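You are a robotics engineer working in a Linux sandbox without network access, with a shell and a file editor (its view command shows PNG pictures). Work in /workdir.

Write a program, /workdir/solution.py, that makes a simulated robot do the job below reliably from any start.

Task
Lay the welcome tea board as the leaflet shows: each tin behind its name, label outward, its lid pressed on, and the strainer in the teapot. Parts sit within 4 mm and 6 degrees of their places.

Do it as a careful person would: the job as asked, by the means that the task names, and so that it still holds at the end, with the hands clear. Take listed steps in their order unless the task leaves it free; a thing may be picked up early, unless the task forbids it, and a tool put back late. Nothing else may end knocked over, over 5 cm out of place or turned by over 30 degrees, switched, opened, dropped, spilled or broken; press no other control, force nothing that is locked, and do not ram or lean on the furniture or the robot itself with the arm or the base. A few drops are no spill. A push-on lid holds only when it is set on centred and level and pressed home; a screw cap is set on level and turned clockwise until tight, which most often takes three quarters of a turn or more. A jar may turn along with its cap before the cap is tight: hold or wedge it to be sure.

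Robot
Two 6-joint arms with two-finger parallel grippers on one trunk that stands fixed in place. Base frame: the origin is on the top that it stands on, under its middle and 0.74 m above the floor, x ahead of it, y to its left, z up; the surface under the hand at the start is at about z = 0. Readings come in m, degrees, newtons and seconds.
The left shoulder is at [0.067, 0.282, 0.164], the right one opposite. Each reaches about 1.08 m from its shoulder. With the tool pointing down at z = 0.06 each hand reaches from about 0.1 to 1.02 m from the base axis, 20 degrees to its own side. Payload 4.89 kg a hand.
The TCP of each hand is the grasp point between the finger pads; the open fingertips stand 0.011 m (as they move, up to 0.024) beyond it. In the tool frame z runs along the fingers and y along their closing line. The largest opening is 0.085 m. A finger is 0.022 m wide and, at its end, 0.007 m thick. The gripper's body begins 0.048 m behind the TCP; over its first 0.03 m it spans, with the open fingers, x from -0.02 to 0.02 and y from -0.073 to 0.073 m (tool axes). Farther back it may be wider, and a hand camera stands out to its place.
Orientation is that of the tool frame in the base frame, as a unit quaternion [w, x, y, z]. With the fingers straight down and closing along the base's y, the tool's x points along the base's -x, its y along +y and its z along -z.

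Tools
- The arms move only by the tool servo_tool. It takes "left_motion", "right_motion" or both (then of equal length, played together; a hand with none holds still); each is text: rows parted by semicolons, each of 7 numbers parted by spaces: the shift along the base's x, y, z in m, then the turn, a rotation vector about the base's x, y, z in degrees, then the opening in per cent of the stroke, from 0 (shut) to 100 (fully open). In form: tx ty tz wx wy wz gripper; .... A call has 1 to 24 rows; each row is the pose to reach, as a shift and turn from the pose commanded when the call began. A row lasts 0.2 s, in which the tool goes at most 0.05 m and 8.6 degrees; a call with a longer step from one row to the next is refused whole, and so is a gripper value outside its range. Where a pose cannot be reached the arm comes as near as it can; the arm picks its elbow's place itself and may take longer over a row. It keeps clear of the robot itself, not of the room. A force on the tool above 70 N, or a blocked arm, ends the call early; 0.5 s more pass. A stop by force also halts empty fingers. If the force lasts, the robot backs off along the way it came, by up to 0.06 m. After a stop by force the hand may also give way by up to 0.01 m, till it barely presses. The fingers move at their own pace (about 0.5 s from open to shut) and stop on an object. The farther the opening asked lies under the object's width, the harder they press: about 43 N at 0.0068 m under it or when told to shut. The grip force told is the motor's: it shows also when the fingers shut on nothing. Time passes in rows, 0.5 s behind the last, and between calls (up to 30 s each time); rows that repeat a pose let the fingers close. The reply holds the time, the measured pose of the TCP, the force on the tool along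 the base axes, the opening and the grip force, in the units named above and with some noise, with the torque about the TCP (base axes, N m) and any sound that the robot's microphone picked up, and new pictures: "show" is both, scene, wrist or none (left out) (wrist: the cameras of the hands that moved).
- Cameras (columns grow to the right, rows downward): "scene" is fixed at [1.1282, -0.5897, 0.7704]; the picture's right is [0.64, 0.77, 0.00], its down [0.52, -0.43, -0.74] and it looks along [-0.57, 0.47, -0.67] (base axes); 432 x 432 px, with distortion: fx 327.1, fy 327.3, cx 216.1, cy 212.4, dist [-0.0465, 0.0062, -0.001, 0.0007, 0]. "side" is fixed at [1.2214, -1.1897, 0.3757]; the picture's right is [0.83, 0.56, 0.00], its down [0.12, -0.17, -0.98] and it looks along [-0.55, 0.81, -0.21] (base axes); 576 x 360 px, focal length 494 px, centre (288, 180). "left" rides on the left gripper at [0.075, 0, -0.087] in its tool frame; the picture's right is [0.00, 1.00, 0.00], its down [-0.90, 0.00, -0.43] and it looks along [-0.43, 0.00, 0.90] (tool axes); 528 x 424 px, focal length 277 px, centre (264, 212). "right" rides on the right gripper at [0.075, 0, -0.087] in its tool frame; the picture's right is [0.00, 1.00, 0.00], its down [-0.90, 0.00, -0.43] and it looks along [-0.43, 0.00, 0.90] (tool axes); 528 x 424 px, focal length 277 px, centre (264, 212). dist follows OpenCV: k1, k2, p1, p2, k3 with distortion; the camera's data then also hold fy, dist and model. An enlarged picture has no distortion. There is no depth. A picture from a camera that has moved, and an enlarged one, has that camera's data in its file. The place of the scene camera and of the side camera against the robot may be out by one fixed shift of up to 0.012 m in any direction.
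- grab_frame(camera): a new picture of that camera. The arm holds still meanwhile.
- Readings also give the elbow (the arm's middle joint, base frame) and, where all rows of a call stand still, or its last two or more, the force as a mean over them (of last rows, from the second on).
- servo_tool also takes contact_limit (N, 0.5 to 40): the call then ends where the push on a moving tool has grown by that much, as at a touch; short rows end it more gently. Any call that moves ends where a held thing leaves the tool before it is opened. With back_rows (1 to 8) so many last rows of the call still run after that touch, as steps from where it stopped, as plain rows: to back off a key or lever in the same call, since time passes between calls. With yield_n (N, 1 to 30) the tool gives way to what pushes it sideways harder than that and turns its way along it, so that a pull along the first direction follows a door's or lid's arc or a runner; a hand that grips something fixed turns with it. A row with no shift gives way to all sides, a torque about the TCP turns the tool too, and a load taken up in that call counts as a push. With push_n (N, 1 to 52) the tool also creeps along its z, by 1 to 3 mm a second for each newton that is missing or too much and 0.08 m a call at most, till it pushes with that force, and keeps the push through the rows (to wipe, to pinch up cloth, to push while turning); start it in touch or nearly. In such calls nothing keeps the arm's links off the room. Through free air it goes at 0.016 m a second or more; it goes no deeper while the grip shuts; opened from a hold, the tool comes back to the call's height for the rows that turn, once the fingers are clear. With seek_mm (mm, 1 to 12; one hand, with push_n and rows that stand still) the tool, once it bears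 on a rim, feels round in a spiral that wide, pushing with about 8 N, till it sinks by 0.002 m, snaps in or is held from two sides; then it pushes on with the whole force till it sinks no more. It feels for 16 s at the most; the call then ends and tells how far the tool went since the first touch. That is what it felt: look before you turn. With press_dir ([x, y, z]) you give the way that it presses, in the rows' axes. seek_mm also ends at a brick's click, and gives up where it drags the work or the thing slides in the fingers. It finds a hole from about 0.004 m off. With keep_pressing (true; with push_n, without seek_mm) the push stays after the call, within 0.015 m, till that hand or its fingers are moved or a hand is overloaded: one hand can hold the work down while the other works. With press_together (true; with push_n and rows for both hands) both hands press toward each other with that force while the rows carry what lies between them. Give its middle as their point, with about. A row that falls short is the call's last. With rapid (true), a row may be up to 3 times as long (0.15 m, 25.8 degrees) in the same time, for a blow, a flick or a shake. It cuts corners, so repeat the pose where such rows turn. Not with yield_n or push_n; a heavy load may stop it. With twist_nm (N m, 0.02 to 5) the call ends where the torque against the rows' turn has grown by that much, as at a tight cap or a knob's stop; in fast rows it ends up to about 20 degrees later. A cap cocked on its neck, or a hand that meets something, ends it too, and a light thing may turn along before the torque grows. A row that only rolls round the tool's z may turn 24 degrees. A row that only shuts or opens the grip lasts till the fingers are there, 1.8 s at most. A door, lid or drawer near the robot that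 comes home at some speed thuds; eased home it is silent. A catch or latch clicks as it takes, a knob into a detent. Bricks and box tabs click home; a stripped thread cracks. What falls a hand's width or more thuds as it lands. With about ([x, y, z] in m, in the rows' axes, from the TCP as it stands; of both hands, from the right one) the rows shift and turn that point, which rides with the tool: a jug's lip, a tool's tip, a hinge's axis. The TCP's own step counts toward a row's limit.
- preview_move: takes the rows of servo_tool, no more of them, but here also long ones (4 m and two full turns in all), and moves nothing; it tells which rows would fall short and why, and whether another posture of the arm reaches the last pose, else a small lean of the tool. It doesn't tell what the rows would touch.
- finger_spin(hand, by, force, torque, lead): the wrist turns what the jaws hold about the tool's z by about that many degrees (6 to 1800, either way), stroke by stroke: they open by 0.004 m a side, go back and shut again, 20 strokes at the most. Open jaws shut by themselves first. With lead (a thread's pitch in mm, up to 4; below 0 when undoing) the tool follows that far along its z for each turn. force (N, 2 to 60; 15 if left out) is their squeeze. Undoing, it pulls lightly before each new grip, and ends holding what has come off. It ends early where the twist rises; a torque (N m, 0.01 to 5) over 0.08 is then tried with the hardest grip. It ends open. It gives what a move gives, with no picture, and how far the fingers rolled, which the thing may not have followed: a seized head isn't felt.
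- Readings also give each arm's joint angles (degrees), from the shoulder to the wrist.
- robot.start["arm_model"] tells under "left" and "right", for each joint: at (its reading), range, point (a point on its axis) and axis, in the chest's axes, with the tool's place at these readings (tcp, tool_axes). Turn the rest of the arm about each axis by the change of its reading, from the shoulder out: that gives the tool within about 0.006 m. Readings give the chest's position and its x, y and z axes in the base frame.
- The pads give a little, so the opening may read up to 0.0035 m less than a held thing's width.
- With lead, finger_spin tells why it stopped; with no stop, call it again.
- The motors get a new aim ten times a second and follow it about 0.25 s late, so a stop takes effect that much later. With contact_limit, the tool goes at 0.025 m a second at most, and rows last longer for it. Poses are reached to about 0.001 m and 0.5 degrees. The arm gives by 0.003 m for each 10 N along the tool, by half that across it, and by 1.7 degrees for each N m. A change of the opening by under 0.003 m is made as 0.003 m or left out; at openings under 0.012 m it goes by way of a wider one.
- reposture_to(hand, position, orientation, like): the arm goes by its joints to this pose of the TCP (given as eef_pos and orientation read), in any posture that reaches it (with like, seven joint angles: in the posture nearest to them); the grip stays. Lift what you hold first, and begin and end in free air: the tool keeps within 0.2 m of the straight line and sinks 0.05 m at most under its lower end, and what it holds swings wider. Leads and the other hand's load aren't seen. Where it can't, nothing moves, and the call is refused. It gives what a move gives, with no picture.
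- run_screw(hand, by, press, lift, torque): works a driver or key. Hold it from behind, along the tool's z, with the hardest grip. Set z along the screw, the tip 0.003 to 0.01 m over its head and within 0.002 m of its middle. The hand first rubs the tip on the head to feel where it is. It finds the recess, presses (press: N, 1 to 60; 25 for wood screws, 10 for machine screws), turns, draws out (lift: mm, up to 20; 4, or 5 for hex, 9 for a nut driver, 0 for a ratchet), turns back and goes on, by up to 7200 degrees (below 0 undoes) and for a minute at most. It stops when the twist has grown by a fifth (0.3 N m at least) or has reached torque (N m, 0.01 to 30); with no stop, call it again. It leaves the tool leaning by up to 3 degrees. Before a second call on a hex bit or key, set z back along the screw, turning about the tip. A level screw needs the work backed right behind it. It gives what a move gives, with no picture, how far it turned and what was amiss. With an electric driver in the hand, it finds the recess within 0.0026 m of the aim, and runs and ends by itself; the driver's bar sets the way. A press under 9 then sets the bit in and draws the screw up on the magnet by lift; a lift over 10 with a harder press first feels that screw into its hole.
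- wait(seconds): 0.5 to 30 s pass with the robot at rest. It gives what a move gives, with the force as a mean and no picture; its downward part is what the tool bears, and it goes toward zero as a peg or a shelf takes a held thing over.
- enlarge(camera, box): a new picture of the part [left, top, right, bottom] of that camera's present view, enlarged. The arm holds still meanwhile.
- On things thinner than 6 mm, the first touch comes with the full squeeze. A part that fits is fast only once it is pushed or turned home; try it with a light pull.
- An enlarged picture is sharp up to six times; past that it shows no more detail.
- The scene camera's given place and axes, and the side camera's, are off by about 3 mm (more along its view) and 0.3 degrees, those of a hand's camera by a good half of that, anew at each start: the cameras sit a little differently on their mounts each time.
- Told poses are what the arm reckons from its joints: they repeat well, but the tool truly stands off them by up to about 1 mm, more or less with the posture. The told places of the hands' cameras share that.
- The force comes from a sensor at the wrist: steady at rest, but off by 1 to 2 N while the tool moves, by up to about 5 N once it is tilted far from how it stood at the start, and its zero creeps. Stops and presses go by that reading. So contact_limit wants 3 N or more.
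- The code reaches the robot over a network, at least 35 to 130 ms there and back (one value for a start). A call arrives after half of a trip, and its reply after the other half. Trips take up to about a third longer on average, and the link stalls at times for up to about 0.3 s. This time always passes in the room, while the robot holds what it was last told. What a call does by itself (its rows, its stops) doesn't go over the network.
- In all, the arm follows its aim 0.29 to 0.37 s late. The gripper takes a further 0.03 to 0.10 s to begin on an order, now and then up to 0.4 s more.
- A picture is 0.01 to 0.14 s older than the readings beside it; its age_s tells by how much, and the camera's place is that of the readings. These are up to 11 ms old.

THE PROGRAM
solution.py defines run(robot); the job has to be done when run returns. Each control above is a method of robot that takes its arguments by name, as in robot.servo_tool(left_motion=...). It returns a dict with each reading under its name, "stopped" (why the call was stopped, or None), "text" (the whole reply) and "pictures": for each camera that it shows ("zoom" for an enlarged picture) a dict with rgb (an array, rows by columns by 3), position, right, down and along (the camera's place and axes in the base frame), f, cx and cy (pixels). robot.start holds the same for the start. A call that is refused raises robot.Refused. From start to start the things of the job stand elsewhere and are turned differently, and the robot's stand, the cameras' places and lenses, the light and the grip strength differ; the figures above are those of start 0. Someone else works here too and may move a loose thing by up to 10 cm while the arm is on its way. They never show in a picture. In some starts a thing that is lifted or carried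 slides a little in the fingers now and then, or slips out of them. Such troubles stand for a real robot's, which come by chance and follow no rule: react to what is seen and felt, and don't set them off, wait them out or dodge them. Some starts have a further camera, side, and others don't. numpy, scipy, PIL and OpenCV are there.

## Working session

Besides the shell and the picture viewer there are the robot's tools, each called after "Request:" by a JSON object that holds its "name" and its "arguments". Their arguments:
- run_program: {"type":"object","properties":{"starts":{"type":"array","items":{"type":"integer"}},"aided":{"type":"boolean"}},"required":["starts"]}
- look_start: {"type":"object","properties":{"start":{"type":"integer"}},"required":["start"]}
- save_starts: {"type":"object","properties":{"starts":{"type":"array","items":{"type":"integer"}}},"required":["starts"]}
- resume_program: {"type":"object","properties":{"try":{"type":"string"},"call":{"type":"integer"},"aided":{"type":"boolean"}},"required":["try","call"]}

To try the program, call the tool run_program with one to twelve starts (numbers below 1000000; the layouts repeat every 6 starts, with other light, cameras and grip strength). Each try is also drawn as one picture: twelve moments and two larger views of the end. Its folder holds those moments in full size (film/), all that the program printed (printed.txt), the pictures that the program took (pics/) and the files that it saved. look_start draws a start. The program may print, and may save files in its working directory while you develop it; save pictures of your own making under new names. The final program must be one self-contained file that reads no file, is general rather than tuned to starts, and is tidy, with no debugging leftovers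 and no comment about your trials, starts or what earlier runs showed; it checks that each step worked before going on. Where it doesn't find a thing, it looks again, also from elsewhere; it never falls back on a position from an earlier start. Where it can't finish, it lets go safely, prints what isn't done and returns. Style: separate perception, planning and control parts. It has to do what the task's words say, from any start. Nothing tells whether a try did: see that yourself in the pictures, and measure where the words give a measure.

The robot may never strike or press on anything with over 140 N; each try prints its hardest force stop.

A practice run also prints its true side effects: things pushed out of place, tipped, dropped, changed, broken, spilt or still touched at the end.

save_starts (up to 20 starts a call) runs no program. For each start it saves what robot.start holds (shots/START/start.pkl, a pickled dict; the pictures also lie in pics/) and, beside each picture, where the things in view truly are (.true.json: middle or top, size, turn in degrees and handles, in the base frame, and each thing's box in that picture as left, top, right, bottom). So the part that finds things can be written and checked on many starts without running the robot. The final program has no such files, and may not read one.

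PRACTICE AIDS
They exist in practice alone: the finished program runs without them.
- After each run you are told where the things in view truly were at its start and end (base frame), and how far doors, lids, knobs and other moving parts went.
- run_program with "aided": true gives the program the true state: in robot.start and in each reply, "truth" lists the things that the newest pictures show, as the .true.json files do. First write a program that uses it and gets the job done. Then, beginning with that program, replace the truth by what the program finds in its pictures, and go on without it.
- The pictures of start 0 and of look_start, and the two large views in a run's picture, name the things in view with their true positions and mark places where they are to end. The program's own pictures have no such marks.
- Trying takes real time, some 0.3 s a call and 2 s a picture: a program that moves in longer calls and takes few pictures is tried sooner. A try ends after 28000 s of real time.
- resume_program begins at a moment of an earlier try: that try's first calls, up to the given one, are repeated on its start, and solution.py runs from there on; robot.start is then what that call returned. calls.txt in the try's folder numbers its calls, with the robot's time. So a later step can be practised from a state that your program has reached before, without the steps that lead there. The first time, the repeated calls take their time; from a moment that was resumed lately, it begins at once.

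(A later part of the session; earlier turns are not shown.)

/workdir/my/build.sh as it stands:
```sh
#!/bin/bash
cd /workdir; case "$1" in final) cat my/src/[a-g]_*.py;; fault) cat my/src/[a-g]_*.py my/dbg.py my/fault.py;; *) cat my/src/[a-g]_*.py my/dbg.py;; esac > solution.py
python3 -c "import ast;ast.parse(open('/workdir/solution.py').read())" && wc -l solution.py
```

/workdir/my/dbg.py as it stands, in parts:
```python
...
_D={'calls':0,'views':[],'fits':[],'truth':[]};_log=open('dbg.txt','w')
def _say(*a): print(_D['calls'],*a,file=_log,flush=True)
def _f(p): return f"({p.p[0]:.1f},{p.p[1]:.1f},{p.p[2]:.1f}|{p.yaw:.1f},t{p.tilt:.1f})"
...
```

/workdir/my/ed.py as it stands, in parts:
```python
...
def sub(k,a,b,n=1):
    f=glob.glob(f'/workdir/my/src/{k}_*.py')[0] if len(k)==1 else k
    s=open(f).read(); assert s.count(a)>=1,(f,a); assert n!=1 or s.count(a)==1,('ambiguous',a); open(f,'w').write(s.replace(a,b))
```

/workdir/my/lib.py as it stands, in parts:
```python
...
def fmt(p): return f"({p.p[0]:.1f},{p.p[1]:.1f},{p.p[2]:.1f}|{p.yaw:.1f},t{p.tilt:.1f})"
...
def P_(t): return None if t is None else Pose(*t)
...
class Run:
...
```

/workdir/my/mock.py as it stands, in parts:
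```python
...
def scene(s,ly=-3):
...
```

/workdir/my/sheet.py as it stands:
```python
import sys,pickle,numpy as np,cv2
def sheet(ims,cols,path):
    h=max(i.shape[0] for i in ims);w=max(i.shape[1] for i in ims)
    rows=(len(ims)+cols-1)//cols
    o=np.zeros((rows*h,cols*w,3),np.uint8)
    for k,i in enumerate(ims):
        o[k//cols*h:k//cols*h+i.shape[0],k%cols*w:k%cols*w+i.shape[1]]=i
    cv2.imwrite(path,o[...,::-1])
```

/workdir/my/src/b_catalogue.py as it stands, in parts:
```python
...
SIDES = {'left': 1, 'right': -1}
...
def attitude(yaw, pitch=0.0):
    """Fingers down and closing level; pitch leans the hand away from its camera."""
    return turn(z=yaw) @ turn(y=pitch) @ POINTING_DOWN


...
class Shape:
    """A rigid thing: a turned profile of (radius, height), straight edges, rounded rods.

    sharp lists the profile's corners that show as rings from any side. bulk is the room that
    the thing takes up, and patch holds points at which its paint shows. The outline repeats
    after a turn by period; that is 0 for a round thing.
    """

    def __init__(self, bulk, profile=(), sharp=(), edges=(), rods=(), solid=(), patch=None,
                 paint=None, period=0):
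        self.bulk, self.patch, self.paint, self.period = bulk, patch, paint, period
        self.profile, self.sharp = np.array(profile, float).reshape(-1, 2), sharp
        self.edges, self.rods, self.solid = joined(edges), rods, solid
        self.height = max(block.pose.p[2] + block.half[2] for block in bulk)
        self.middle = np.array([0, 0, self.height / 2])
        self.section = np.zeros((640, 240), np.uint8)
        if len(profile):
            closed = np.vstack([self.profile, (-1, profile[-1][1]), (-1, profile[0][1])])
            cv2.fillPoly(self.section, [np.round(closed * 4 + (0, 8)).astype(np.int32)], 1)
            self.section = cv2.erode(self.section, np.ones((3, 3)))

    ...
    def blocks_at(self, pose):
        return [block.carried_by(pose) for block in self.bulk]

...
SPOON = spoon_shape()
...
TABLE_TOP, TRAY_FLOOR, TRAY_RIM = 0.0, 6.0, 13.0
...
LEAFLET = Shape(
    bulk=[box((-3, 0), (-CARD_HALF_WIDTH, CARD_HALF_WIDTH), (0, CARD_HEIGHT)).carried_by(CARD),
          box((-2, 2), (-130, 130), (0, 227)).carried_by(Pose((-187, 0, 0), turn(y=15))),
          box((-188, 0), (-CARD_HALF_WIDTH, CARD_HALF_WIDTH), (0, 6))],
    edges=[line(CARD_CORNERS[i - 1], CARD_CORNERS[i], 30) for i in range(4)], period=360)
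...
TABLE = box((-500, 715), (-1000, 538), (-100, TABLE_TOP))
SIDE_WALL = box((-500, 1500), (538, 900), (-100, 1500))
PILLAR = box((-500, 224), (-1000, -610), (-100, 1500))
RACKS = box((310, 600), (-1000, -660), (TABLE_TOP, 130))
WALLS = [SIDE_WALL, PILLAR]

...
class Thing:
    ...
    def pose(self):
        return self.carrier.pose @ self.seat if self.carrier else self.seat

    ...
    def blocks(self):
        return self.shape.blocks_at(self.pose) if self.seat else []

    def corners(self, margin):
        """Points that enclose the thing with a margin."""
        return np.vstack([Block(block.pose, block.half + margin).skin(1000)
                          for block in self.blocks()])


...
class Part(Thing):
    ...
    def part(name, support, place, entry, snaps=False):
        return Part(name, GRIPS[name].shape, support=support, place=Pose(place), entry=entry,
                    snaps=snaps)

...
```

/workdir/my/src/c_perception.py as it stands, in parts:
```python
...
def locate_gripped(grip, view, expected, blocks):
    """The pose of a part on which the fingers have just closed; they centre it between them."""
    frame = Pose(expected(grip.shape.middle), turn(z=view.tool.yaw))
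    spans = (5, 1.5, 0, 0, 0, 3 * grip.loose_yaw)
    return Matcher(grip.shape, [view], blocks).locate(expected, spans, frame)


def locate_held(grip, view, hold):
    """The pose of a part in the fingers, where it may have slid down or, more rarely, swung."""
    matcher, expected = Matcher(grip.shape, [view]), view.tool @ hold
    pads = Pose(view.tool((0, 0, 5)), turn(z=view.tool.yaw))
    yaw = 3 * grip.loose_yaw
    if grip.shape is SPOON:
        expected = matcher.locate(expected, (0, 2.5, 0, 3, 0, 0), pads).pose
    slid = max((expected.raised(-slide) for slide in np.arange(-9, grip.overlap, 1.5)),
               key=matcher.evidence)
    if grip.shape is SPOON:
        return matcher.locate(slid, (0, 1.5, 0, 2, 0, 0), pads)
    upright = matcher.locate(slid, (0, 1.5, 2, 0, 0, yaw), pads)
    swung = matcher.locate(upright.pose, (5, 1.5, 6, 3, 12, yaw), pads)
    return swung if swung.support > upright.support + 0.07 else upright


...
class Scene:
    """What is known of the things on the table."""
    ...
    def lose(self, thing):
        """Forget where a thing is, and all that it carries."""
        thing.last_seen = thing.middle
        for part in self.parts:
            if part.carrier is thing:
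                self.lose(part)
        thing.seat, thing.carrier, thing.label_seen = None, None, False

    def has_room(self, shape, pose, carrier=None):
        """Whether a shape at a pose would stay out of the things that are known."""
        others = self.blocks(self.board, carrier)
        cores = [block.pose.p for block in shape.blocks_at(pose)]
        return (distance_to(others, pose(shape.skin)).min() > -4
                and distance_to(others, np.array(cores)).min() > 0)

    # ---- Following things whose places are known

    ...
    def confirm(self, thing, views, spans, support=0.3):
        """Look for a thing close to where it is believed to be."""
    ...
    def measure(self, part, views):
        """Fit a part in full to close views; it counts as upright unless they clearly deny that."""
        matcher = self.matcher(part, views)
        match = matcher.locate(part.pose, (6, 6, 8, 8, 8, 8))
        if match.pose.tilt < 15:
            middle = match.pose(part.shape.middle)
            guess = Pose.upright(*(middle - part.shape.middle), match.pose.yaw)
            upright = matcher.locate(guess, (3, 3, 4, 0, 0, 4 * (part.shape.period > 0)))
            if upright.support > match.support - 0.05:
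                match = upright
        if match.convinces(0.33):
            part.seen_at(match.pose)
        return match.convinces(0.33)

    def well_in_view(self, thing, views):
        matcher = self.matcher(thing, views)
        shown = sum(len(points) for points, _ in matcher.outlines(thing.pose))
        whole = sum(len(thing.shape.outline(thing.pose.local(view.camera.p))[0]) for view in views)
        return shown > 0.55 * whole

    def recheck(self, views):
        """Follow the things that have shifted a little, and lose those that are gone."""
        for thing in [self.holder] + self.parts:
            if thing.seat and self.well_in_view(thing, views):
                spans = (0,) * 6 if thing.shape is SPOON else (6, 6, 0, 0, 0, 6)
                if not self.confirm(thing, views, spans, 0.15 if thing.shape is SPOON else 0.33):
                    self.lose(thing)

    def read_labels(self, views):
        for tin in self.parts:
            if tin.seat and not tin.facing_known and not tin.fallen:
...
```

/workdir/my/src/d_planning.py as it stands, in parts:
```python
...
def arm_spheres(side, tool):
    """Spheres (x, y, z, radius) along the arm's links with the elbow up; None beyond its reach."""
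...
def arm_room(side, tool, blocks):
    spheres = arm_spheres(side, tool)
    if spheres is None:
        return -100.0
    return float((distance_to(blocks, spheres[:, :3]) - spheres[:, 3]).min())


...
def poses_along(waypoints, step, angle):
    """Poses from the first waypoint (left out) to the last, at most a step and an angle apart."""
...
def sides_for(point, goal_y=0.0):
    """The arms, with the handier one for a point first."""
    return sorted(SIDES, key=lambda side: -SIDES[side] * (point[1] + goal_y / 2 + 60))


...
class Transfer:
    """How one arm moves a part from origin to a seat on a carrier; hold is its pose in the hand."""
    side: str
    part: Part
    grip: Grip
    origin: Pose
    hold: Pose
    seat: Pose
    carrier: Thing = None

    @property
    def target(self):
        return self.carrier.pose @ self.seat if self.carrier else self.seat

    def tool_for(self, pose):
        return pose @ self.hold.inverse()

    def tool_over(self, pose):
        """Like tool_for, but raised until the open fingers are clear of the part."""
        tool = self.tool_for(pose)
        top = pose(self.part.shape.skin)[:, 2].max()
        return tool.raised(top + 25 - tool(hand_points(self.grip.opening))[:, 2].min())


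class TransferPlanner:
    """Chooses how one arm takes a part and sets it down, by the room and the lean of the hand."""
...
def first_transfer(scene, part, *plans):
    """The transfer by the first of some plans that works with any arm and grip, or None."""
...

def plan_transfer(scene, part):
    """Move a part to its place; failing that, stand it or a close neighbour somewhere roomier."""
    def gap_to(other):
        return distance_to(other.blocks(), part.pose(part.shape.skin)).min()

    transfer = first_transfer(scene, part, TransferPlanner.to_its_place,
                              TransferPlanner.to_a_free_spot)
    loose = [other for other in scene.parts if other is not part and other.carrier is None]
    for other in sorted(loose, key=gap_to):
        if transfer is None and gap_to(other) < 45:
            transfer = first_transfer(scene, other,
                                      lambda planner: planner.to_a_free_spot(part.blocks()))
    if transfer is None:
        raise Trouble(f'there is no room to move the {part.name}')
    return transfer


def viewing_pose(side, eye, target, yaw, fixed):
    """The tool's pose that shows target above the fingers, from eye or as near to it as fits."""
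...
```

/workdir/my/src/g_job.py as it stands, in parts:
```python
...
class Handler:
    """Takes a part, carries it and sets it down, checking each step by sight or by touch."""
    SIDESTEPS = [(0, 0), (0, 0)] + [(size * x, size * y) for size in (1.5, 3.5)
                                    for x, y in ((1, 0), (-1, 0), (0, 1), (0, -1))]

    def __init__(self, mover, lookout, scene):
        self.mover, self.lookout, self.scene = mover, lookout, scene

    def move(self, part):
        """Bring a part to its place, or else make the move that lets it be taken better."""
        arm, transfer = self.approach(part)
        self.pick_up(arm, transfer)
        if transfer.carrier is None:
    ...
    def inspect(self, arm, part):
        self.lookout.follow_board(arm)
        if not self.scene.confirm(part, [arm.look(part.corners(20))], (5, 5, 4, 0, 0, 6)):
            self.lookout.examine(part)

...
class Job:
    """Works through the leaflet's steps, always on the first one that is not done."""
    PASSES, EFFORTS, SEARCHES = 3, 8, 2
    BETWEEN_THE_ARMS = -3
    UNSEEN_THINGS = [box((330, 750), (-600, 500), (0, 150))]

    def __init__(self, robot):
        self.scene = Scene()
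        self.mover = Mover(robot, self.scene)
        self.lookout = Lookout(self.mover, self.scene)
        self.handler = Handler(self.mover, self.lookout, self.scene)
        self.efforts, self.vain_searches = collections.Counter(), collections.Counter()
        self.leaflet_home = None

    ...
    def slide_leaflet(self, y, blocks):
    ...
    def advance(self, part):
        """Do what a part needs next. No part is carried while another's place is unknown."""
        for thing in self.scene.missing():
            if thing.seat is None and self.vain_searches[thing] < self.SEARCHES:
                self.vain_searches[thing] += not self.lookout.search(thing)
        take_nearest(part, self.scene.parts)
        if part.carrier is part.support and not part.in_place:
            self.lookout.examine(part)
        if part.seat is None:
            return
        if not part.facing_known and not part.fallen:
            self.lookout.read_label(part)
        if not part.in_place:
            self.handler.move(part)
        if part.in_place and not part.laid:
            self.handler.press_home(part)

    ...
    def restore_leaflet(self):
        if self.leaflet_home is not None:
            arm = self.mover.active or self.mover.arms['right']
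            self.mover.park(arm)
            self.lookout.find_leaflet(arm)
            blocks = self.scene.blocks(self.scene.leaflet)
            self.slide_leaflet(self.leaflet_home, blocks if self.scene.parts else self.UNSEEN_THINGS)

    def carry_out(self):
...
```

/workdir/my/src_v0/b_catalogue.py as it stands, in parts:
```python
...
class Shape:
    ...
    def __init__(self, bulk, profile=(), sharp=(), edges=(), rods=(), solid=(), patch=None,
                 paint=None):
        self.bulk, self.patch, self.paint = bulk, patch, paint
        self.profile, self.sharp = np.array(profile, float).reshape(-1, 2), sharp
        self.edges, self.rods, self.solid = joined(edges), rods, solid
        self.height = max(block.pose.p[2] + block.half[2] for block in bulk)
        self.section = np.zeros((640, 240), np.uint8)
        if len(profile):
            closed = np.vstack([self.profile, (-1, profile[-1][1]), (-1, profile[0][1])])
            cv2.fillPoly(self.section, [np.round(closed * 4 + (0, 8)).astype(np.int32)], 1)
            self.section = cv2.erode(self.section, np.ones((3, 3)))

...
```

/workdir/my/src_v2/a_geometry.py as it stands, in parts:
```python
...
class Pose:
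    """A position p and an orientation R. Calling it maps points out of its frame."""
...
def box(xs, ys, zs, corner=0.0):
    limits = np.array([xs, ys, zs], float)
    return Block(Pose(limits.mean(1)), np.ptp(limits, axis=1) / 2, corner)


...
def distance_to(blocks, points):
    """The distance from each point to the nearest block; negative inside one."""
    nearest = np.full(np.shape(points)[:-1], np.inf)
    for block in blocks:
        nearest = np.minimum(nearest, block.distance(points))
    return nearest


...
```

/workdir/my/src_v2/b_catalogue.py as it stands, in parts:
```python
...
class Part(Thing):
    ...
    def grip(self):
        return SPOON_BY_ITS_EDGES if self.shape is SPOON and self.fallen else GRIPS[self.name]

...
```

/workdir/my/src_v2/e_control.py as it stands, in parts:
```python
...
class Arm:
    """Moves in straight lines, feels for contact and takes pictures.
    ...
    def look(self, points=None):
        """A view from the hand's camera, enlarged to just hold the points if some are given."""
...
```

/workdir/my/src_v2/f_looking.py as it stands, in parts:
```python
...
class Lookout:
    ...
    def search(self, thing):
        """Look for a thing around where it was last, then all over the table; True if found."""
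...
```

```bash
cd /workdir/runs; ls; d=$(ls -d 020_start28*); cat $d/printed.txt | sort | uniq -c | sort -rn | head -20; grep -n "RAISE" $d/dbg.txt | grep -v "no room" | head -30; cat ../my/lib.py | head -60
```

```text
002_start0
003_start0
004_start1
005_start1
006_start0
006_start2
006_start3
006_start4
006_start5
007_start3
008_start1
009_start3
011_start13
012_start18
013_start18
014_start18
015_start18
016_start19
016_start20
016_start21
016_start22
016_start23
017_start24
017_start25
017_start26
017_start27
017_start28
017_start29
017_start30
017_start31
017_start32
017_start33
017_start34
017_start35
018_start25
019_start24
019_start26
019_start27
020_start24
020_start26
020_start27
020_start28
     38 trouble: there is no room to move the spoon
     21 trouble: the right arm did not arrive: stopped in row 5 (right hand): the arm was blocked; the commanded pose is now the measured one
     20 trouble: the tin lid does not go into its place
     12 trouble: the right arm did not arrive: stopped in row 6 (right hand): the arm was blocked; the commanded pose is now the measured one
      4 trouble: the right arm did not arrive: stopped in row 5 (right hand): the arm was blocked (upper arm on something outside); the commanded pose is now the measured one
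      3 trouble: the right hand met something on its way down
      2 trouble: the tin lid slipped out of the fingers
      2 trouble: the tin lid is not between the fingers
      2 trouble: the spoon is not where it was
      2 trouble: the right arm did not arrive: stopped in row 6 (right hand): the arm was blocked (upper arm on something outside); the commanded pose is now the measured one
      2 trouble: the left hand met something on its way down
      2 trouble: the fingers met something at the spoon
      1 trouble: the teapot slipped out of the fingers
      1 trouble: the strainer slipped out of the fingers
      1 trouble: the spoon slipped out of the fingers
      1 trouble: the spoon does not keep still
      1 trouble: the sencha tin slipped out of the fingers
      1 trouble: the cup slipped out of the fingers
      1 trouble: servo_tool was refused: row 1 steps farther than a row can; nothing moved
      1 not done: laying the sencha tin, laying the tin lid, laying the tin lid, laying the strainer, laying the teapot lid, laying the spoon, laying the spoon
94:83 RAISE the sencha tin slipped out of the fingers
516:472 RAISE the tin lid slipped out of the fingers
568:521 RAISE the tin lid slipped out of the fingers
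596:546 RAISE the cup slipped out of the fingers
713:641 RAISE the tin lid does not go into its place
804:732 RAISE the tin lid does not go into its place
895:820 RAISE the tin lid does not go into its place
915:843 RAISE the tin lid is not between the fingers
931:862 RAISE the tin lid is not between the fingers
1018:946 RAISE the tin lid does not go into its place
1040:973 RAISE the teapot slipped out of the fingers
1092:1015 RAISE the strainer slipped out of the fingers
1372:1243 RAISE the left hand met something on its way down
1385:1257 RAISE the left hand met something on its way down
1404:1278 RAISE the fingers met something at the spoon
1431:1303 RAISE the spoon is not where it was
1455:1331 RAISE the right hand met something on its way down
1462:1339 RAISE the right hand met something on its way down
1473:1349 RAISE the spoon does not keep still
1480:1359 RAISE the right hand met something on its way down
1490:1369 RAISE the fingers met something at the spoon
1494:1371 RAISE servo_tool was refused: row 1 steps farther than a row can; nothing moved
1501:1374 RAISE the spoon is not where it was
1608:1486 RAISE the spoon slipped out of the fingers
1629:1509 RAISE the right arm did not arrive: stopped in row 5 (right hand): the arm was blocked; the commanded pose is now the measured one
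1747:1606 RAISE the right arm did not arrive: stopped in row 5 (right hand): the arm was blocked (upper arm on something outside); the commanded pose is now the measured one
1848:1708 RAISE the right arm did not arrive: stopped in row 5 (right hand): the arm was blocked; the commanded pose is now the measured one
1857:1713 RAISE the right arm did not arrive: stopped in row 5 (right hand): the arm was blocked; the commanded pose is now the measured one
1866:1718 RAISE the right arm did not arrive: stopped in row 6 (right hand): the arm was blocked; the commanded pose is now the measured one
1875:1723 RAISE the right arm did not arrive: stopped in row 5 (right hand): the arm was blocked; the commanded pose is now the measured one
import glob,json,pickle,sys,time
sys.path.insert(0,'/workdir/my')
from sheet import sheet
for f in sorted(glob.glob('/workdir/my/src/[a-g]_*.py')): exec(compile(open(f).read(),f,'exec'))
np.set_printoptions(precision=2,suppress=True,linewidth=170)
def old_view(e,mount=None):
    return View(e['pic'],Pose(e['pose'][0]*1e3,e['pose'][1]),e['gap']*1e3,mount or Pose())
def paint_view(v,items=(),k=1,gamma=.6):
    im=(255*(np.clip(v.tone,0,255)/255)**gamma).astype('u1');im[(v.unmasked==0)&(cv2.dilate(v.unmasked,np.ones((3,3)))>0)]=(255,0,255)
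    im=cv2.resize(im,None,fx=k,fy=k,interpolation=cv2.INTER_CUBIC)
    for it in items:
        sh,pose=it[:2];P,_=Matcher(sh,[v],it[2] if len(it)>2 else ()).outlines(pose)[0]
        for u,w in v.project(pose(P)): cv2.circle(im,(int(((u+.5)*k-.5)*16),int(((w+.5)*k-.5)*16)),12,(0,255,255),-1,cv2.LINE_AA,4)
    return im
def fmt(p): return f"({p.p[0]:.1f},{p.p[1]:.1f},{p.p[2]:.1f}|{p.yaw:.1f},t{p.tilt:.1f})"
import os
def P_(t): return None if t is None else Pose(*t)
def shape_named(n): return TINS[n[4:]] if n[4:] in TINS else globals()[n]
class Run:
    def __init__(s,d):
        s.d=d if os.path.isdir(d) else sorted(glob.glob(f'/workdir/runs/{d}*'))[-1];s.D=pickle.load(open(s.d+'/dbg.pkl','rb'));s.V={v['id']:v for v in s.D['views']};s.ids=list(s.V)
    def pic(s,i):
        f=sorted([f for f in glob.glob(f'{s.d}/pics/*.png') if '/000_' not in f],key=lambda f:int(os.path.basename(f).split('_')[0]))[s.ids.index(i)];p=json.load(open(f[:-3]+'json'));p['rgb']=cv2.imread(f)[...,::-1].copy();return p
    def view(s,i,mount=None):
        v=s.V[i];w=View(s.pic(i),P_(v['tool']),v['gap'],mount or P_(v['mount']));w.id=i;return w
    def matcher(s,f): return Matcher(shape_named(f['shape']),[s.view(i) for i in f['views']],[Block(P_(b[0]),b[1],b[2]) for b in f['blocks']])
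    def show(s,ids,cols=4,out='/workdir/my/z.png',k=1,fits=True):
        ims=[]
        for i in ids:
            im=paint_view(s.view(i),[(shape_named(f['shape']),P_(f['pose']),[Block(P_(b[0]),b[1],b[2]) for b in f['blocks']]) for f in s.D['fits'] if i in f['views'] and fits],k)
            cv2.putText(im,f'{os.path.basename(s.d)} {i}',(4,16),0,.5,(255,255,0),1);ims.append(im)
        if out: sheet(ims,cols,out)
        return ims
```

```bash
cd /workdir/runs; d=$(ls -d 020_start28*); sed -n 1618,1630p $d/dbg.txt | cut -c1-200; sed -n 1490,1495p $d/dbg.txt | cut -c1-200; grep -n "^ *150[5-9]" $d/calls.txt | cut -c1-300; grep -n "^ *137[01]" $d/calls.txt | cut -c1-400; cd ../my; cat > t9.py <<'E'
from lib import *
r=Run('020_start28')
for v in r.D['views']:
    if 1500<v['id']<1512: print(v['id'],fmt(P_(v['tool'])))
fixed=WALLS+[RACKS]+LEAFLET.blocks_at(Pose((280,-3,0)))
t=np.array([255,10,5.])
for side in SIDES:
  for off in ((-20, 120, 270), (-20, -120, 270), (130, 0, 260)):
    p=viewing_pose(side,t+off,t,0,fixed);print(side,fmt(p),[round(arm_room(side,p,b)) for b in (WALLS,fixed[2:])])
E
python3 t9.py
```

```text
1492   fit SPOON (631.9,-419.8,8.0|-0.2,t0.0) d 0.0 0.0 -0.0 0.0 0.0 0.0 s0.00 p0.00
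1492   fit SPOON (632.2,-355.8,8.0|-0.2,t0.0) d 0.0 0.0 -0.0 0.0 0.0 0.0 s0.00 p0.00
1492 tumbled  
1492 examine spoon
1499   fit SPOON (255.3,8.1,22.3|-95.3,t60.2) d -4.6 10.1 -10.3 9.0 -1.8 -4.1 s0.13 p1.00
1499 lose spoon
1499 examine spoon
1505   fit SPOON (257.7,12.3,21.8|-100.6,t66.9) d -4.5 7.7 -8.9 8.0 -1.5 -6.1 s0.19 p1.00
1505 lose spoon
1505 examine spoon
1509   * stopped in row 5 (right hand): the arm was blocked; the commanded pose is now the measured one | the right upper arm leant on something, up to 63 N / stopped in row 5 (right hand): the arm wa
1509 RAISE the right arm did not arrive: stopped in row 5 (right hand): the arm was blocked; the commanded pose is now the measured one
1509 recover spoon
1369 RAISE the fingers met something at the spoon
1369 recover spoon
1369 find_board left
1370   *  | left hand out of reach, approached as far as the arm can: row 9 (row 9: the arm would meet the other arm; short by 0.004 m and 1.0 degrees)
1371 RAISE servo_tool was refused: row 1 steps farther than a row can; nothing moved
1371 REFUSED servo_tool was refused: row 1 steps farther than a row can; nothing moved
1505:1505 3315.6 s servo_tool
1506:1506 3319.2 s servo_tool
1507:1507 3319.2 s enlarge
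1508:1508 3321.7 s servo_tool
1509:1509 3325.0 s servo_tool
1370:1370 2967.4 s servo_tool
1371:1371 2969.5 s servo_tool
1501 (302.1,73.5,230.0|0.1,t175.1)
1503 (302.5,-167.0,228.7|-0.0,t175.1)
1505 (395.4,-46.5,199.5|-0.3,t144.7)
1508 (252.1,-89.9,205.5|0.0,t175.5)
1511 (520.0,-59.7,404.2|-0.0,t170.9)
left (302.5,130.0,182.1|-0.0,t175.2) [40, 124]
left (302.5,-110.0,182.1|-0.0,t175.2) [82, 128]
left (395.4,10.0,150.6|-0.0,t144.4) [91, 56]
right (302.5,130.0,182.1|-0.0,t175.2) [154, 123]
right (302.5,-110.0,182.1|-0.0,t175.2) [117, 124]
right (395.4,10.0,150.6|-0.0,t144.4) [163, 52]
```

```bash
cd /workdir/my; cat > t9.py <<'E'
from lib import *
fixed=WALLS+[RACKS]+LEAFLET.blocks_at(Pose((280,-3,0)))
for t in ([205,-210,5.],[310,-210,5.],[310,-400,5],[310,-560,5],[310,300,5],[310,480,5]):
  t=np.array(t,float);side=sides_for(t)[0];print(t)
  ps=[viewing_pose(side,t+off,t,0,fixed) for off in ((-20, 120, 270), (-20, -120, 270), (130, 0, 260))]
  for p in ps: print('  ',side,fmt(p),[round(arm_room(side,p,b)) for b in (WALLS,fixed[2:])])
  print('   way',[round(arm_room(side,p,fixed)) for p in poses_along(ps,30,7)])
E
python3 t9.py; sed -n 1610,1618p ../runs/020_start28/dbg.txt | cut -c1-150; python3 - <<'E'
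import pickle
D=pickle.load(open('/workdir/runs/020_start28/dbg.pkl','rb'))
for f in D['fits']:
    if f['call']==1492 and f['support']>.3: print(f['shape'],f['pose'][0].round(),round(f['support'],2))
E
```

```text
[ 205. -210.    5.]
   right (252.5,-90.0,182.1|-0.0,t175.2) [99, 105]
   right (252.5,-330.0,182.1|-0.0,t175.2) [118, 32]
   right (345.4,-210.0,150.6|-0.0,t144.4) [162, 55]
   way [88, 82, 83, 91, 83, 66, 48, 32, 44, 54, 62, 66, 62, 55]
[ 310. -210.    5.]
   right (357.5,-90.0,182.1|-0.0,t175.2) [146, 110]
   right (357.5,-330.0,182.1|-0.0,t175.2) [112, 40]
   right (450.4,-210.0,150.6|-0.0,t144.4) [168, 32]
   way [106, 101, 95, 86, 74, 63, 51, 40, 48, 52, 49, 45, 39, 32]
[ 310. -400.    5.]
   right (357.5,-280.0,182.1|-0.0,t175.2) [150, 59]
   right (366.0,-488.0,178.9|-0.0,t172.5) [17, 20]
   right (450.4,-400.0,150.6|-0.0,t144.4) [117, 24]
   way [47, 37, 28, 22, 18, 18, 17, 18, 19, 23, 25, 24]
[ 310. -560.    5.]
   right (374.3,-392.0,176.0|-0.0,t169.7) [81, 25]
   right (406.6,-392.0,166.8|-0.0,t158.9) [111, 28]
   right (450.4,-560.0,150.6|-0.0,t144.4) [54, 18]
   way [27, 28, 25, 22, 20, 18, 18, 18]
[310. 300.   5.]
   left (390.6,332.0,170.9|-0.0,t164.2) [31, 45]
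   left (357.5,180.0,182.1|-0.0,t175.2) [59, 98]
   left (450.4,300.0,150.6|-0.0,t144.4) [53, 32]
   way [50, 60, 69, 70, 64, 59, 70, 71, 59, 47, 39, 32]
[310. 480.   5.]
   left (414.6,320.0,165.2|-0.0,t156.3) [38, 41]
   left (366.0,344.0,178.9|-0.0,t172.5) [27, 39]
   left (442.7,312.0,151.1|-0.0,t146.6) [43, 33]
   way [34, 29, 27, 29, 33, 37, 33]
1486 recover spoon
1486 find_board right
1488   fit BOARD (494.0,-75.1,-0.0|-5.8,t0.0) d 1.1 1.4 -0.0 -0.0 0.0 0.6 s0.64 p1.00
1488   fit BOARD (494.0,-75.1,-0.0|-5.7,t0.0) d -0.3 -1.4 -0.0 -0.0 0.0 -0.1 s0.64 p1.00
1488 advance spoon
1488 search spoon
1488 survey  
1492   fit SPOON (518.5,48.0,24.0|-5.7,t0.0) d 0.0 0.0 0.0 0.0 0.0 0.0 s0.00 p0.00
1492   fit SPOON (631.9,-419.8,8.0|-0.2,t0.0) d 0.0 0.0 -0.0 0.0 0.0 0.0 s0.00 p0.00
SPOON [256.  21.  14.] 0.31
SPOON [257.  21.  13.] 0.3
SPOON [256.  -7.  25.] 0.38
SPOON [245. -57.  24.] 0.32
SPOON [ 247. -194.   62.] 0.36
SPOON [256.   1.  24.] 0.38
```

```bash
cd /workdir/my; ls ../runs/020_start28 ../runs/020_start28/film | head -40; python3 - <<'E'
import cv2,numpy as np
a=cv2.imread('/workdir/start0/pics/000_scene.png');b=cv2.imread('/workdir/start0/pics/000_side.png')
a=cv2.resize(a,None,fx=1.5,fy=1.5);b=cv2.resize(b,None,fx=1.8,fy=1.8)
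cv2.imwrite('z.png',np.hstack([a,b]))
E
```

```text
../runs/020_start28:
calls.txt
dbg.pkl
dbg.txt
film
film.png
pics
printed.txt
solution.py

../runs/020_start28/film:
00_0s.png
01_90s.png
02_228s.png
03_451s.png
04_1013s.png
05_1564s.png
06_2136s.png
07_2948s.png
08_4077s.png
09_4760s.png
10_5558s.png
11_6267s.png
```

View /workdir/my/z.png

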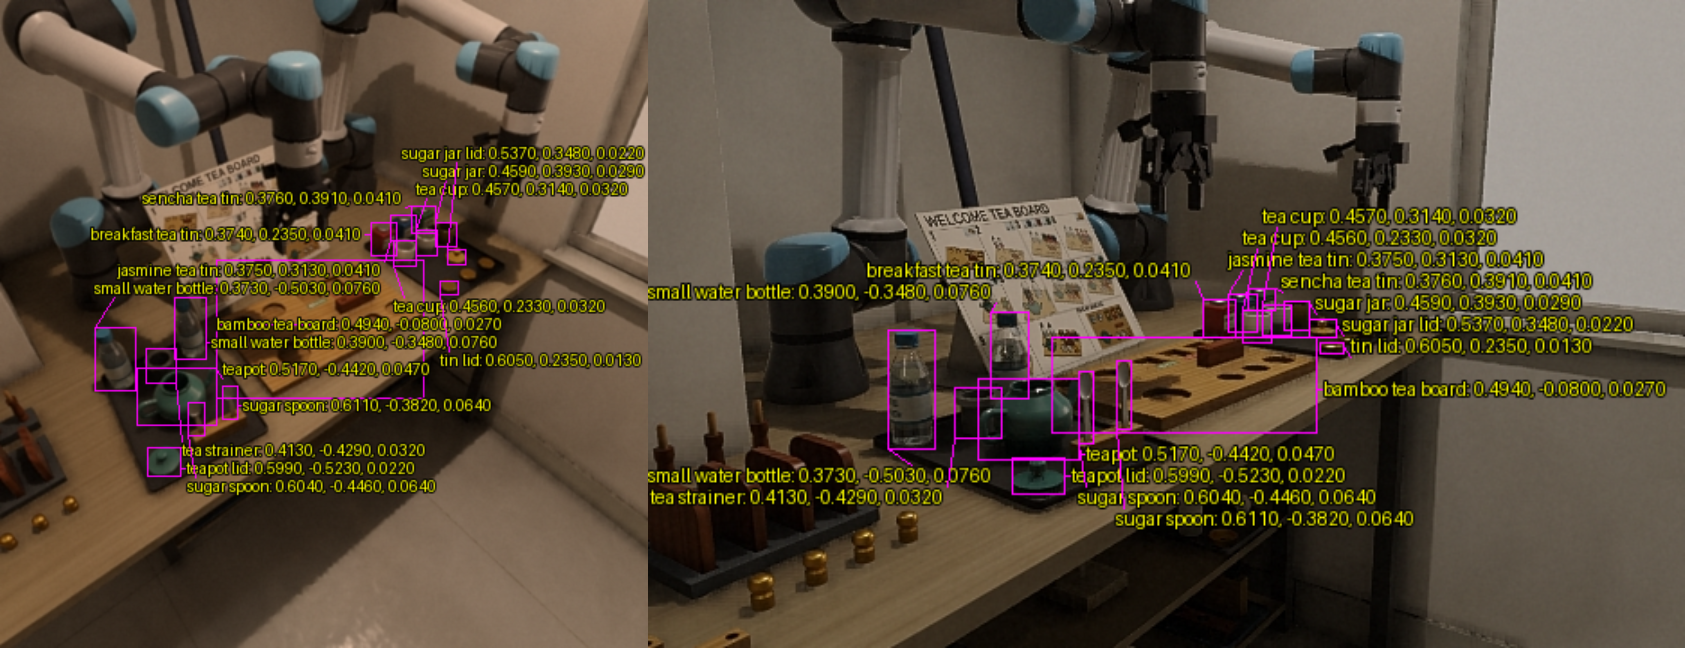

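```bash
cd /workdir/my; cat > t9.py <<'E'
from lib import *
def back(side,p):
    s=arm_spheres(side,p); return None if s is None else (s[:,0]-s[:,3]).min()
a=Pose((252,-90,205),attitude(0,4.5));b=Pose((252,-330,205),attitude(0,4.5))
print([round(back('right',p)) for p in poses_along([a,b],30,7)])
for d in ['018_start25']+[f'017_start{i}' for i in (24,26,27,28,29)]:
    r=Run(d);fs=sorted([f for f in glob.glob(f'{r.d}/pics/*.json') if '/000_' not in f],key=lambda f:int(os.path.basename(f).split('_')[0]))
    out=[]
    for v in r.D['views']:
        t=P_(v['tool']); side='left' if t.p[1]>0 else 'right'
        x=back(side,t)
        if x is not None: out.append((round(x),v['id'],fmt(t)))
    print(d,sorted(out)[:3])
E
python3 t9.py
```

```text
[-187, -208, -229, -249, -264, -273, -281, -287]
018_start25 [(-154, 69, '(346.2,-232.5,197.0|45.5,t173.8)'), (-154, 70, '(346.2,-232.5,197.0|45.5,t173.8)'), (-152, 63, '(347.2,-233.1,195.0|46.0,t173.8)')]
017_start24 [(-150, 36, '(390.0,-346.1,194.9|-5.0,t180.0)'), (-129, 41, '(389.3,-347.2,147.6|-5.0,t179.8)'), (-126, 74, '(377.0,388.6,122.5|-91.1,t174.1)')]
017_start26 [(-145, 36, '(395.1,-373.9,194.0|4.1,t179.7)'), (-123, 41, '(395.3,-372.7,147.2|4.5,t179.8)'), (-123, 71, '(396.9,-231.8,199.6|4.2,t179.6)')]
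017_start27 [(-169, 35, '(374.3,-373.8,194.0|2.5,t179.7)'), (-148, 40, '(374.2,-374.1,147.8|2.9,t179.9)'), (-105, 69, '(417.7,-244.7,199.2|2.9,t179.5)')]
017_start28 [(-133, 83, '(372.8,364.8,121.0|-80.2,t179.8)'), (-131, 62, '(405.8,-344.8,194.5|-5.8,t179.8)'), (-114, 70, '(400.0,-220.8,194.1|-5.8,t179.7)')]
017_start29 [(-119, 54, '(417.1,-351.5,194.5|2.2,t179.9)'), (-118, 36, '(417.2,-351.4,194.7|17.2,t179.7)'), (-107, 77, '(411.9,-237.0,198.3|2.6,t179.7)')]
```

```bash
cd /workdir/my; cat ed.py; cp -r src src_v3; cat > e1.py <<'E'
from ed import sub
sub('b',"""RACKS = box((310, 600), (-1000, -660), (TABLE_TOP, 130))
WALLS = [SIDE_WALL, PILLAR]""","""BACK_WALL = box((-600, -235), (-1000, 900), (-100, 1500))
RACKS = box((310, 600), (-1000, -660), (TABLE_TOP, 130))
WALLS = [SIDE_WALL, PILLAR, BACK_WALL]""")
sub('b',"""    after a turn by period; that is 0 for a round thing.
""","""    after a turn by period; that is 0 for a round thing. twist is how far it may turn unnoticed.
""")
sub('b',"""        self.bulk, self.patch, self.paint, self.period = bulk, patch, paint, period
""","""        self.bulk, self.patch, self.paint = bulk, patch, paint
        self.period, self.twist = period, period / 24
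""")
sub('b',"""    @property
    def loose_yaw(self):
        \"\"\"Whether the shape's yaw in the fingers matters and has to be seen.\"\"\"
        return self.shape.period > 0 and not self.flat
""","""    @property
    def twist(self):
        \"\"\"How far the shape may turn in the fingers.\"\"\"
        return 0 if self.flat else self.shape.twist
""")
sub('c',"spans = (5, 1.5, 0, 0, 0, 3 * grip.loose_yaw)","spans = (5, 1.5, 0, 0, 0, grip.twist / 3)")
sub('c',"""    yaw = 3 * grip.loose_yaw
""","")
sub('c',"(0, 1.5, 2, 0, 0, yaw), pads)","(0, 1.5, 2, 0, 0, grip.twist), pads)")
sub('c',"(5, 1.5, 6, 3, 12, yaw), pads)","(5, 1.5, 6, 3, 12, grip.twist / 3), pads)")
sub('c',"(3, 3, 4, 0, 0, 4 * (part.shape.period > 0)))","(3, 3, 4, 0, 0, part.shape.twist))")
sub('c',"""        others = self.blocks(self.board, carrier)
        cores = [block.pose.p for block in shape.blocks_at(pose)]
        return (distance_to(others, pose(shape.skin)).min() > -4
                and distance_to(others, np.array(cores)).min() > 0)
""","""        others = self.blocks(self.board, carrier)
        cores = np.array([block.pose.p for block in shape.blocks_at(pose)])
        return (distance_to(others, pose(shape.skin)).min() > -4
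                and distance_to(others, cores).min() > 0
                and distance_to(self.leaflet.blocks(), cores * (1, 1, 0)).min() > 8)
""")
sub('c',"""        \"\"\"Follow the things that have shifted a little, and lose those that are gone.\"\"\"
        for thing in [self.holder] + self.parts:
            if thing.seat and self.well_in_view(thing, views):
                spans = (0,) * 6 if thing.shape is SPOON else (6, 6, 0, 0, 0, 6)
                if not self.confirm(thing, views, spans, 0.15 if thing.shape is SPOON else 0.33):
                    self.lose(thing)
""","""        \"\"\"Follow the things that have shifted a little, and lose those that are gone.

        The spoons are too thin to be judged from afar.
        \"\"\"
        for thing in [self.holder] + self.parts:
            if thing.seat and thing.shape is not SPOON and self.well_in_view(thing, views):
                if not self.confirm(thing, views, (6, 6, 0, 0, 0, 6), 0.33):
                    self.lose(thing)
""")
sub('d',"""def plan_transfer(scene, part):
    \"\"\"Move a part to its place; failing that, stand it or a close neighbour somewhere roomier.\"\"\"
    def gap_to(other):
        return distance_to(other.blocks(), part.pose(part.shape.skin)).min()

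    transfer = first_transfer(scene, part, TransferPlanner.to_its_place,
                              TransferPlanner.to_a_free_spot)
""","""def uppermost(scene, part):
    \"\"\"The first of the things that have to come off a part before it is taken, or the part.\"\"\"
    riders = [other for other in scene.parts if other.carrier is part and not other.snapped]
    return uppermost(scene, riders[0]) if riders else part


def plan_transfer(scene, part):
    \"\"\"Move a part to its place; failing that, stand it or what hinders it somewhere roomier.\"\"\"
    def gap_to(other):
        return distance_to(other.blocks(), part.pose(part.shape.skin)).min()

    plans = [TransferPlanner.to_its_place, TransferPlanner.to_a_free_spot]
    top = uppermost(scene, part)
    transfer = first_transfer(scene, top, *(plans if top is part else plans[1:]))
""")
sub('g',"""    SIDESTEPS = [(0, 0), (0, 0)] + [(size * x, size * y) for size in (1.5, 3.5)
                                    for x, y in ((1, 0), (-1, 0), (0, 1), (0, -1))]
""","""    SIDESTEPS = [(0, 0), (0, 0), (2, 0), (-2, 0), (0, 2), (0, -2)]
""")
sub('g',"""        if not self.scene.confirm(part, [arm.look(part.corners(20))], (5, 5, 4, 0, 0, 6)):
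""","""        spans = (5, 5, 4, 0, 0, part.shape.twist)
        if not self.scene.confirm(part, [arm.look(part.corners(20))], spans):
""")
sub('g',"PASSES, EFFORTS, SEARCHES = 3, 8, 2","PASSES, EFFORTS, SEARCHES = 2, 6, 5")
sub('g',"self.efforts, self.vain_searches = collections","self.efforts, self.searches = collections")
sub('g',"""            if thing.seat is None and self.vain_searches[thing] < self.SEARCHES:
                self.vain_searches[thing] += not self.lookout.search(thing)
""","""            if thing.seat is None and self.searches[thing] < self.SEARCHES:
                self.searches[thing] += 1
                if not self.lookout.search(thing):
                    self.searches[thing] += 2
""")
sub('g',"""            blocks = self.scene.blocks(self.scene.leaflet)
            self.slide_leaflet(self.leaflet_home, blocks if self.scene.parts else self.UNSEEN_THINGS)
""","""            known = self.scene.blocks(self.scene.leaflet)
            self.slide_leaflet(self.leaflet_home, known if self.scene.parts else self.UNSEEN_THINGS)
""")
E
python3 e1.py; grep -n "loose_yaw" src/*; cat >> dbg.py <<'E'
_mv=Arm.move
def _m(self,*w):
    sc=_D.get('scene')
    if sc and sc.leaflet.seat:
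        way=poses_along([self.pose,*w],50,15);rooms=[arm_room(self.side,p,sc.fixed()+[TABLE]) for p in way];i=int(np.argmin(rooms))
        if rooms[i]<8: _say('TIGHT',self.side,_f(way[i]),'%.0f'%rooms[i])
    return _mv(self,*w)
Arm.move=_m
_si=Scene.__init__
def _s(self): _si(self);_D['scene']=self
Scene.__init__=_s
_dump=_pk.dump
def _d(D,f): D.pop('scene',0);_dump(D,f)
class _pk: dump=staticmethod(_d)
E
sed -i 's/RAISE|  \\\* |Error/RAISE|TIGHT|  \\* |Error/' log.sh; cat log.sh; ./build.sh; timeout 500 python3 mock.py | tail -20
```

```text
import glob
def sub(k,a,b,n=1):
    f=glob.glob(f'/workdir/my/src/{k}_*.py')[0] if len(k)==1 else k
    s=open(f).read(); assert s.count(a)>=1,(f,a); assert n!=1 or s.count(a)==1,('ambiguous',a); open(f,'w').write(s.replace(a,b))
#!/bin/bash
# summary of notable events
for d in "$@"; do for f in /workdir/runs/$d*/dbg.txt; do echo "== $(basename $(dirname $f)) snaps $(grep -c 'heard: snap' $f) aims $(grep -c take_aim $f)"; grep -E "RAISE|TIGHT|  \* |Error|END|search|examine|read_label|lose|FREE|FAULT|short (-[3-9]|[2-9]|[1-9][0-9])" $f | grep -v "heard: snap$" | cut -c1-170; done; done
2217 solution.py
tin lid       left   yaw     3>  -27 lean   0>  0 hand   4   6 arm  38  86 min  38 h 128 0.4s
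tin lid       left   yaw   -42>  -42 lean   6>  6 hand   3   6 arm  22  91 min  22 h 129 1.5s
sugar jar     left   yaw   -57>  -57 lean   6>  6 hand  23  12 arm  27  42 min  27 h 91 1.0s
total 6.8
-- 4
bottle        right  yaw   -21>  -21 lean   6>  6 hand  74  24 arm  21  79 min  16 h 221 1.8s
sencha tin    left   yaw   -80>  -96 lean   6>  6 hand  13  20 arm  31  81 min  31 h 166 0.1s
tin lid       left   yaw     9>   24 lean   0>  0 hand   4   6 arm  17  87 min  17 h 128 0.8s
tin lid       left   yaw    54>   54 lean  18> 18 hand   5   5 arm  22  89 min  22 h 129 1.3s
strainer      right  yaw    54>   54 lean   6>  6 hand  43   8 arm  21  37 min  21 h 172 0.9s
sugar jar     left   yaw    54>   54 lean  12> 12 hand  21  12 arm  29  34 min  29 h 92 1.1s
jar lid       left   yaw   -36>  -36 lean   6>  6 hand  46   9 arm  25  29 min  25 h 118 0.7s
total 8.4
-- 5
bottle        right  yaw    32>   32 lean   6>  6 hand  77  25 arm  22  84 min  22 h 221 4.1s
sencha tin    left   yaw   -90>  -88 lean   6>  6 hand  13  20 arm  28  80 min  28 h 166 0.1s
tin lid       left   yaw     2>  -28 lean   0>  0 hand   4   6 arm  30  87 min  30 h 128 0.5s
tin lid       left   yaw    32>   32 lean  12> 12 hand   4   5 arm  26  89 min  26 h 129 5.2s
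sugar jar     left   yaw    77>   62 lean   6>  6 hand  25  15 arm  22  43 min  22 h 91 3.3s
total 15.9
```

Request:
{"name": "run_program", "arguments": {"starts": [36]}}

```text
start 36: the program crashed; ended at 4039 s after 1688 calls; force stops 0; side effects: none; picture: runs/021_start36/film.png
truly, at the start (base frame, m): bamboo tea board middle [0.494, -0.08, 0.027], turned 85.0 degrees; small water bottle middle [0.373, -0.503, 0.076], turned 84.0 degrees; small water bottle middle [0.389, -0.348, 0.076], turned 84.0 degrees; sencha tea tin middle [0.377, 0.391, 0.041], turned 89.0 degrees; breakfast tea tin middle [0.374, 0.235, 0.041], turned 89.0 degrees; jasmine tea tin middle [0.375, 0.313, 0.041], turned 89.0 degrees; teapot middle [0.517, -0.442, 0.047], turned 84.0 degrees; tea strainer middle [0.413, -0.429, 0.032], turned 84.0 degrees; teapot lid middle [0.599, -0.523, 0.022], turned 84.0 degrees; tea cup middle [0.456, 0.233, 0.032], turned 89.0 degrees; tea cup middle [0.457, 0.314, 0.032], turned 89.0 degrees; sugar jar middle [0.459, 0.393, 0.029], turned 89.0 degrees; sugar jar lid middle [0.537, 0.348, 0.022], turned 89.0 degrees; sugar spoon middle [0.604, -0.446, 0.064], turned 84.0 degrees; sugar spoon middle [0.611, -0.382, 0.064], turned 84.0 degrees; tin lid middle [0.605, 0.235, 0.013], turned 179.0 degrees
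truly, at the end (base frame, m): bamboo tea board middle [0.494, -0.08, 0.027], turned 85.0 degrees; small water bottle middle [0.3, -0.184, 0.024], turned 12.0 degrees; small water bottle middle [0.326, -0.097, 0.027], turned 19.0 degrees; sencha tea tin middle [0.416, -0.053, 0.045], turned 86.0 degrees; breakfast tea tin middle [0.424, 0.036, 0.05], turned 86.0 degrees; jasmine tea tin middle [0.429, 0.103, 0.052], turned 85.0 degrees; teapot middle [0.543, -0.195, 0.057], turned 82.0 degrees; tea strainer middle [0.541, -0.187, 0.08], turned 88.0 degrees; teapot lid middle [0.424, -0.107, 0.037], turned 25.0 degrees; tea cup middle [0.573, -0.061, 0.036], turned 89.0 degrees; tea cup middle [0.579, 0.005, 0.036], turned 91.0 degrees; sugar jar middle [0.585, 0.073, 0.033], turned 74.0 degrees; sugar jar lid middle [0.585, 0.073, 0.065], turned 89.0 degrees; sugar spoon middle [0.512, -0.06, 0.159], turned 95.0 degrees; sugar spoon middle [0.51, 0.052, 0.095], turned 84.0 degrees; tin lid middle [0.416, -0.053, 0.077], turned -149.0 degrees
 board is not to be seen
trouble: the board is not to be seen
trouble: the board is not to be seen
trouble: the board is not to be seen
trouble: the board is not to be seen
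trouble: the board is not to be seen
trouble: the board is not to be seen
trouble: the board is not to be seen
trouble: the board is not to be seen
trouble: the board is not to be seen
trouble: the board is not to be seen
trouble: the board is not to be seen
trouble: the board is not to be seen
trouble: the board is not to be seen
trouble: the board is not to be seen
trouble: the board is not to be seen
trouble: the board is not to be seen
Traceback (most recent call last):
  File "solution.py", line 2201, in run
    try: _run(robot)
         ~~~~^^^^^^^
  File "solution.py", line 2134, in run
    undone = Job(robot).carry_out()
  File "solution.py", line 2121, in carry_out
    self.lay_board()
    ~~~~~~~~~~~~~~^^
  File "solution.py", line 2052, in lay_board
    self.lay_parts()
    ~~~~~~~~~~~~~~^^
  File "solution.py", line 2064, in lay_parts
    if not self.attempt(self.advance, part):
           ~~~~~~~~~~~~^^^^^^^^^^^^^^^^^^^^
  File "solution.py", line 2070, in attempt
    step(*arguments)
    ~~~~^^^^^^^^^^^^
  File "solution.py", line 2175, in g
    return f(self,*a,**k)
  File "solution.py", line 2093, in advance
    self.handler.move(part)
    ~~~~~~~~~~~~~~~~~^^^^^^
  File "solution.py", line 1874, in move
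    arm, transfer = self.approach(part)
                    ~~~~~~~~~~~~~^^^^^^
  File "solution.py", line 1889, in approach
    transfer = plan_transfer(scene, part)
  File "solution.py", line 2189, in plan_transfer
    t0=_tm.process_time();t=_pt(scene,part);a,b=t.tool_for(t.origin),t.tool_for(t.target)
                            ~~~^^^^^^^^^^^^
  File "solution.py", line 1480, in plan_transfer
    transfer = first_transfer(scene, other,
  File "solution.py", line 1457, in first_transfer
    part.seen_at(squared(part.pose, part.goal.yaw))
                                    ^^^^^^^^^
  File "solution.py", line 563, in goal
    return self.support.pose @ self.place
           ~~~~~~~~~~~~~~~~~~^~~~~~~~~~~~
TypeError: unsupported operand type(s) for @: 'NoneType' and 'Pose'
```

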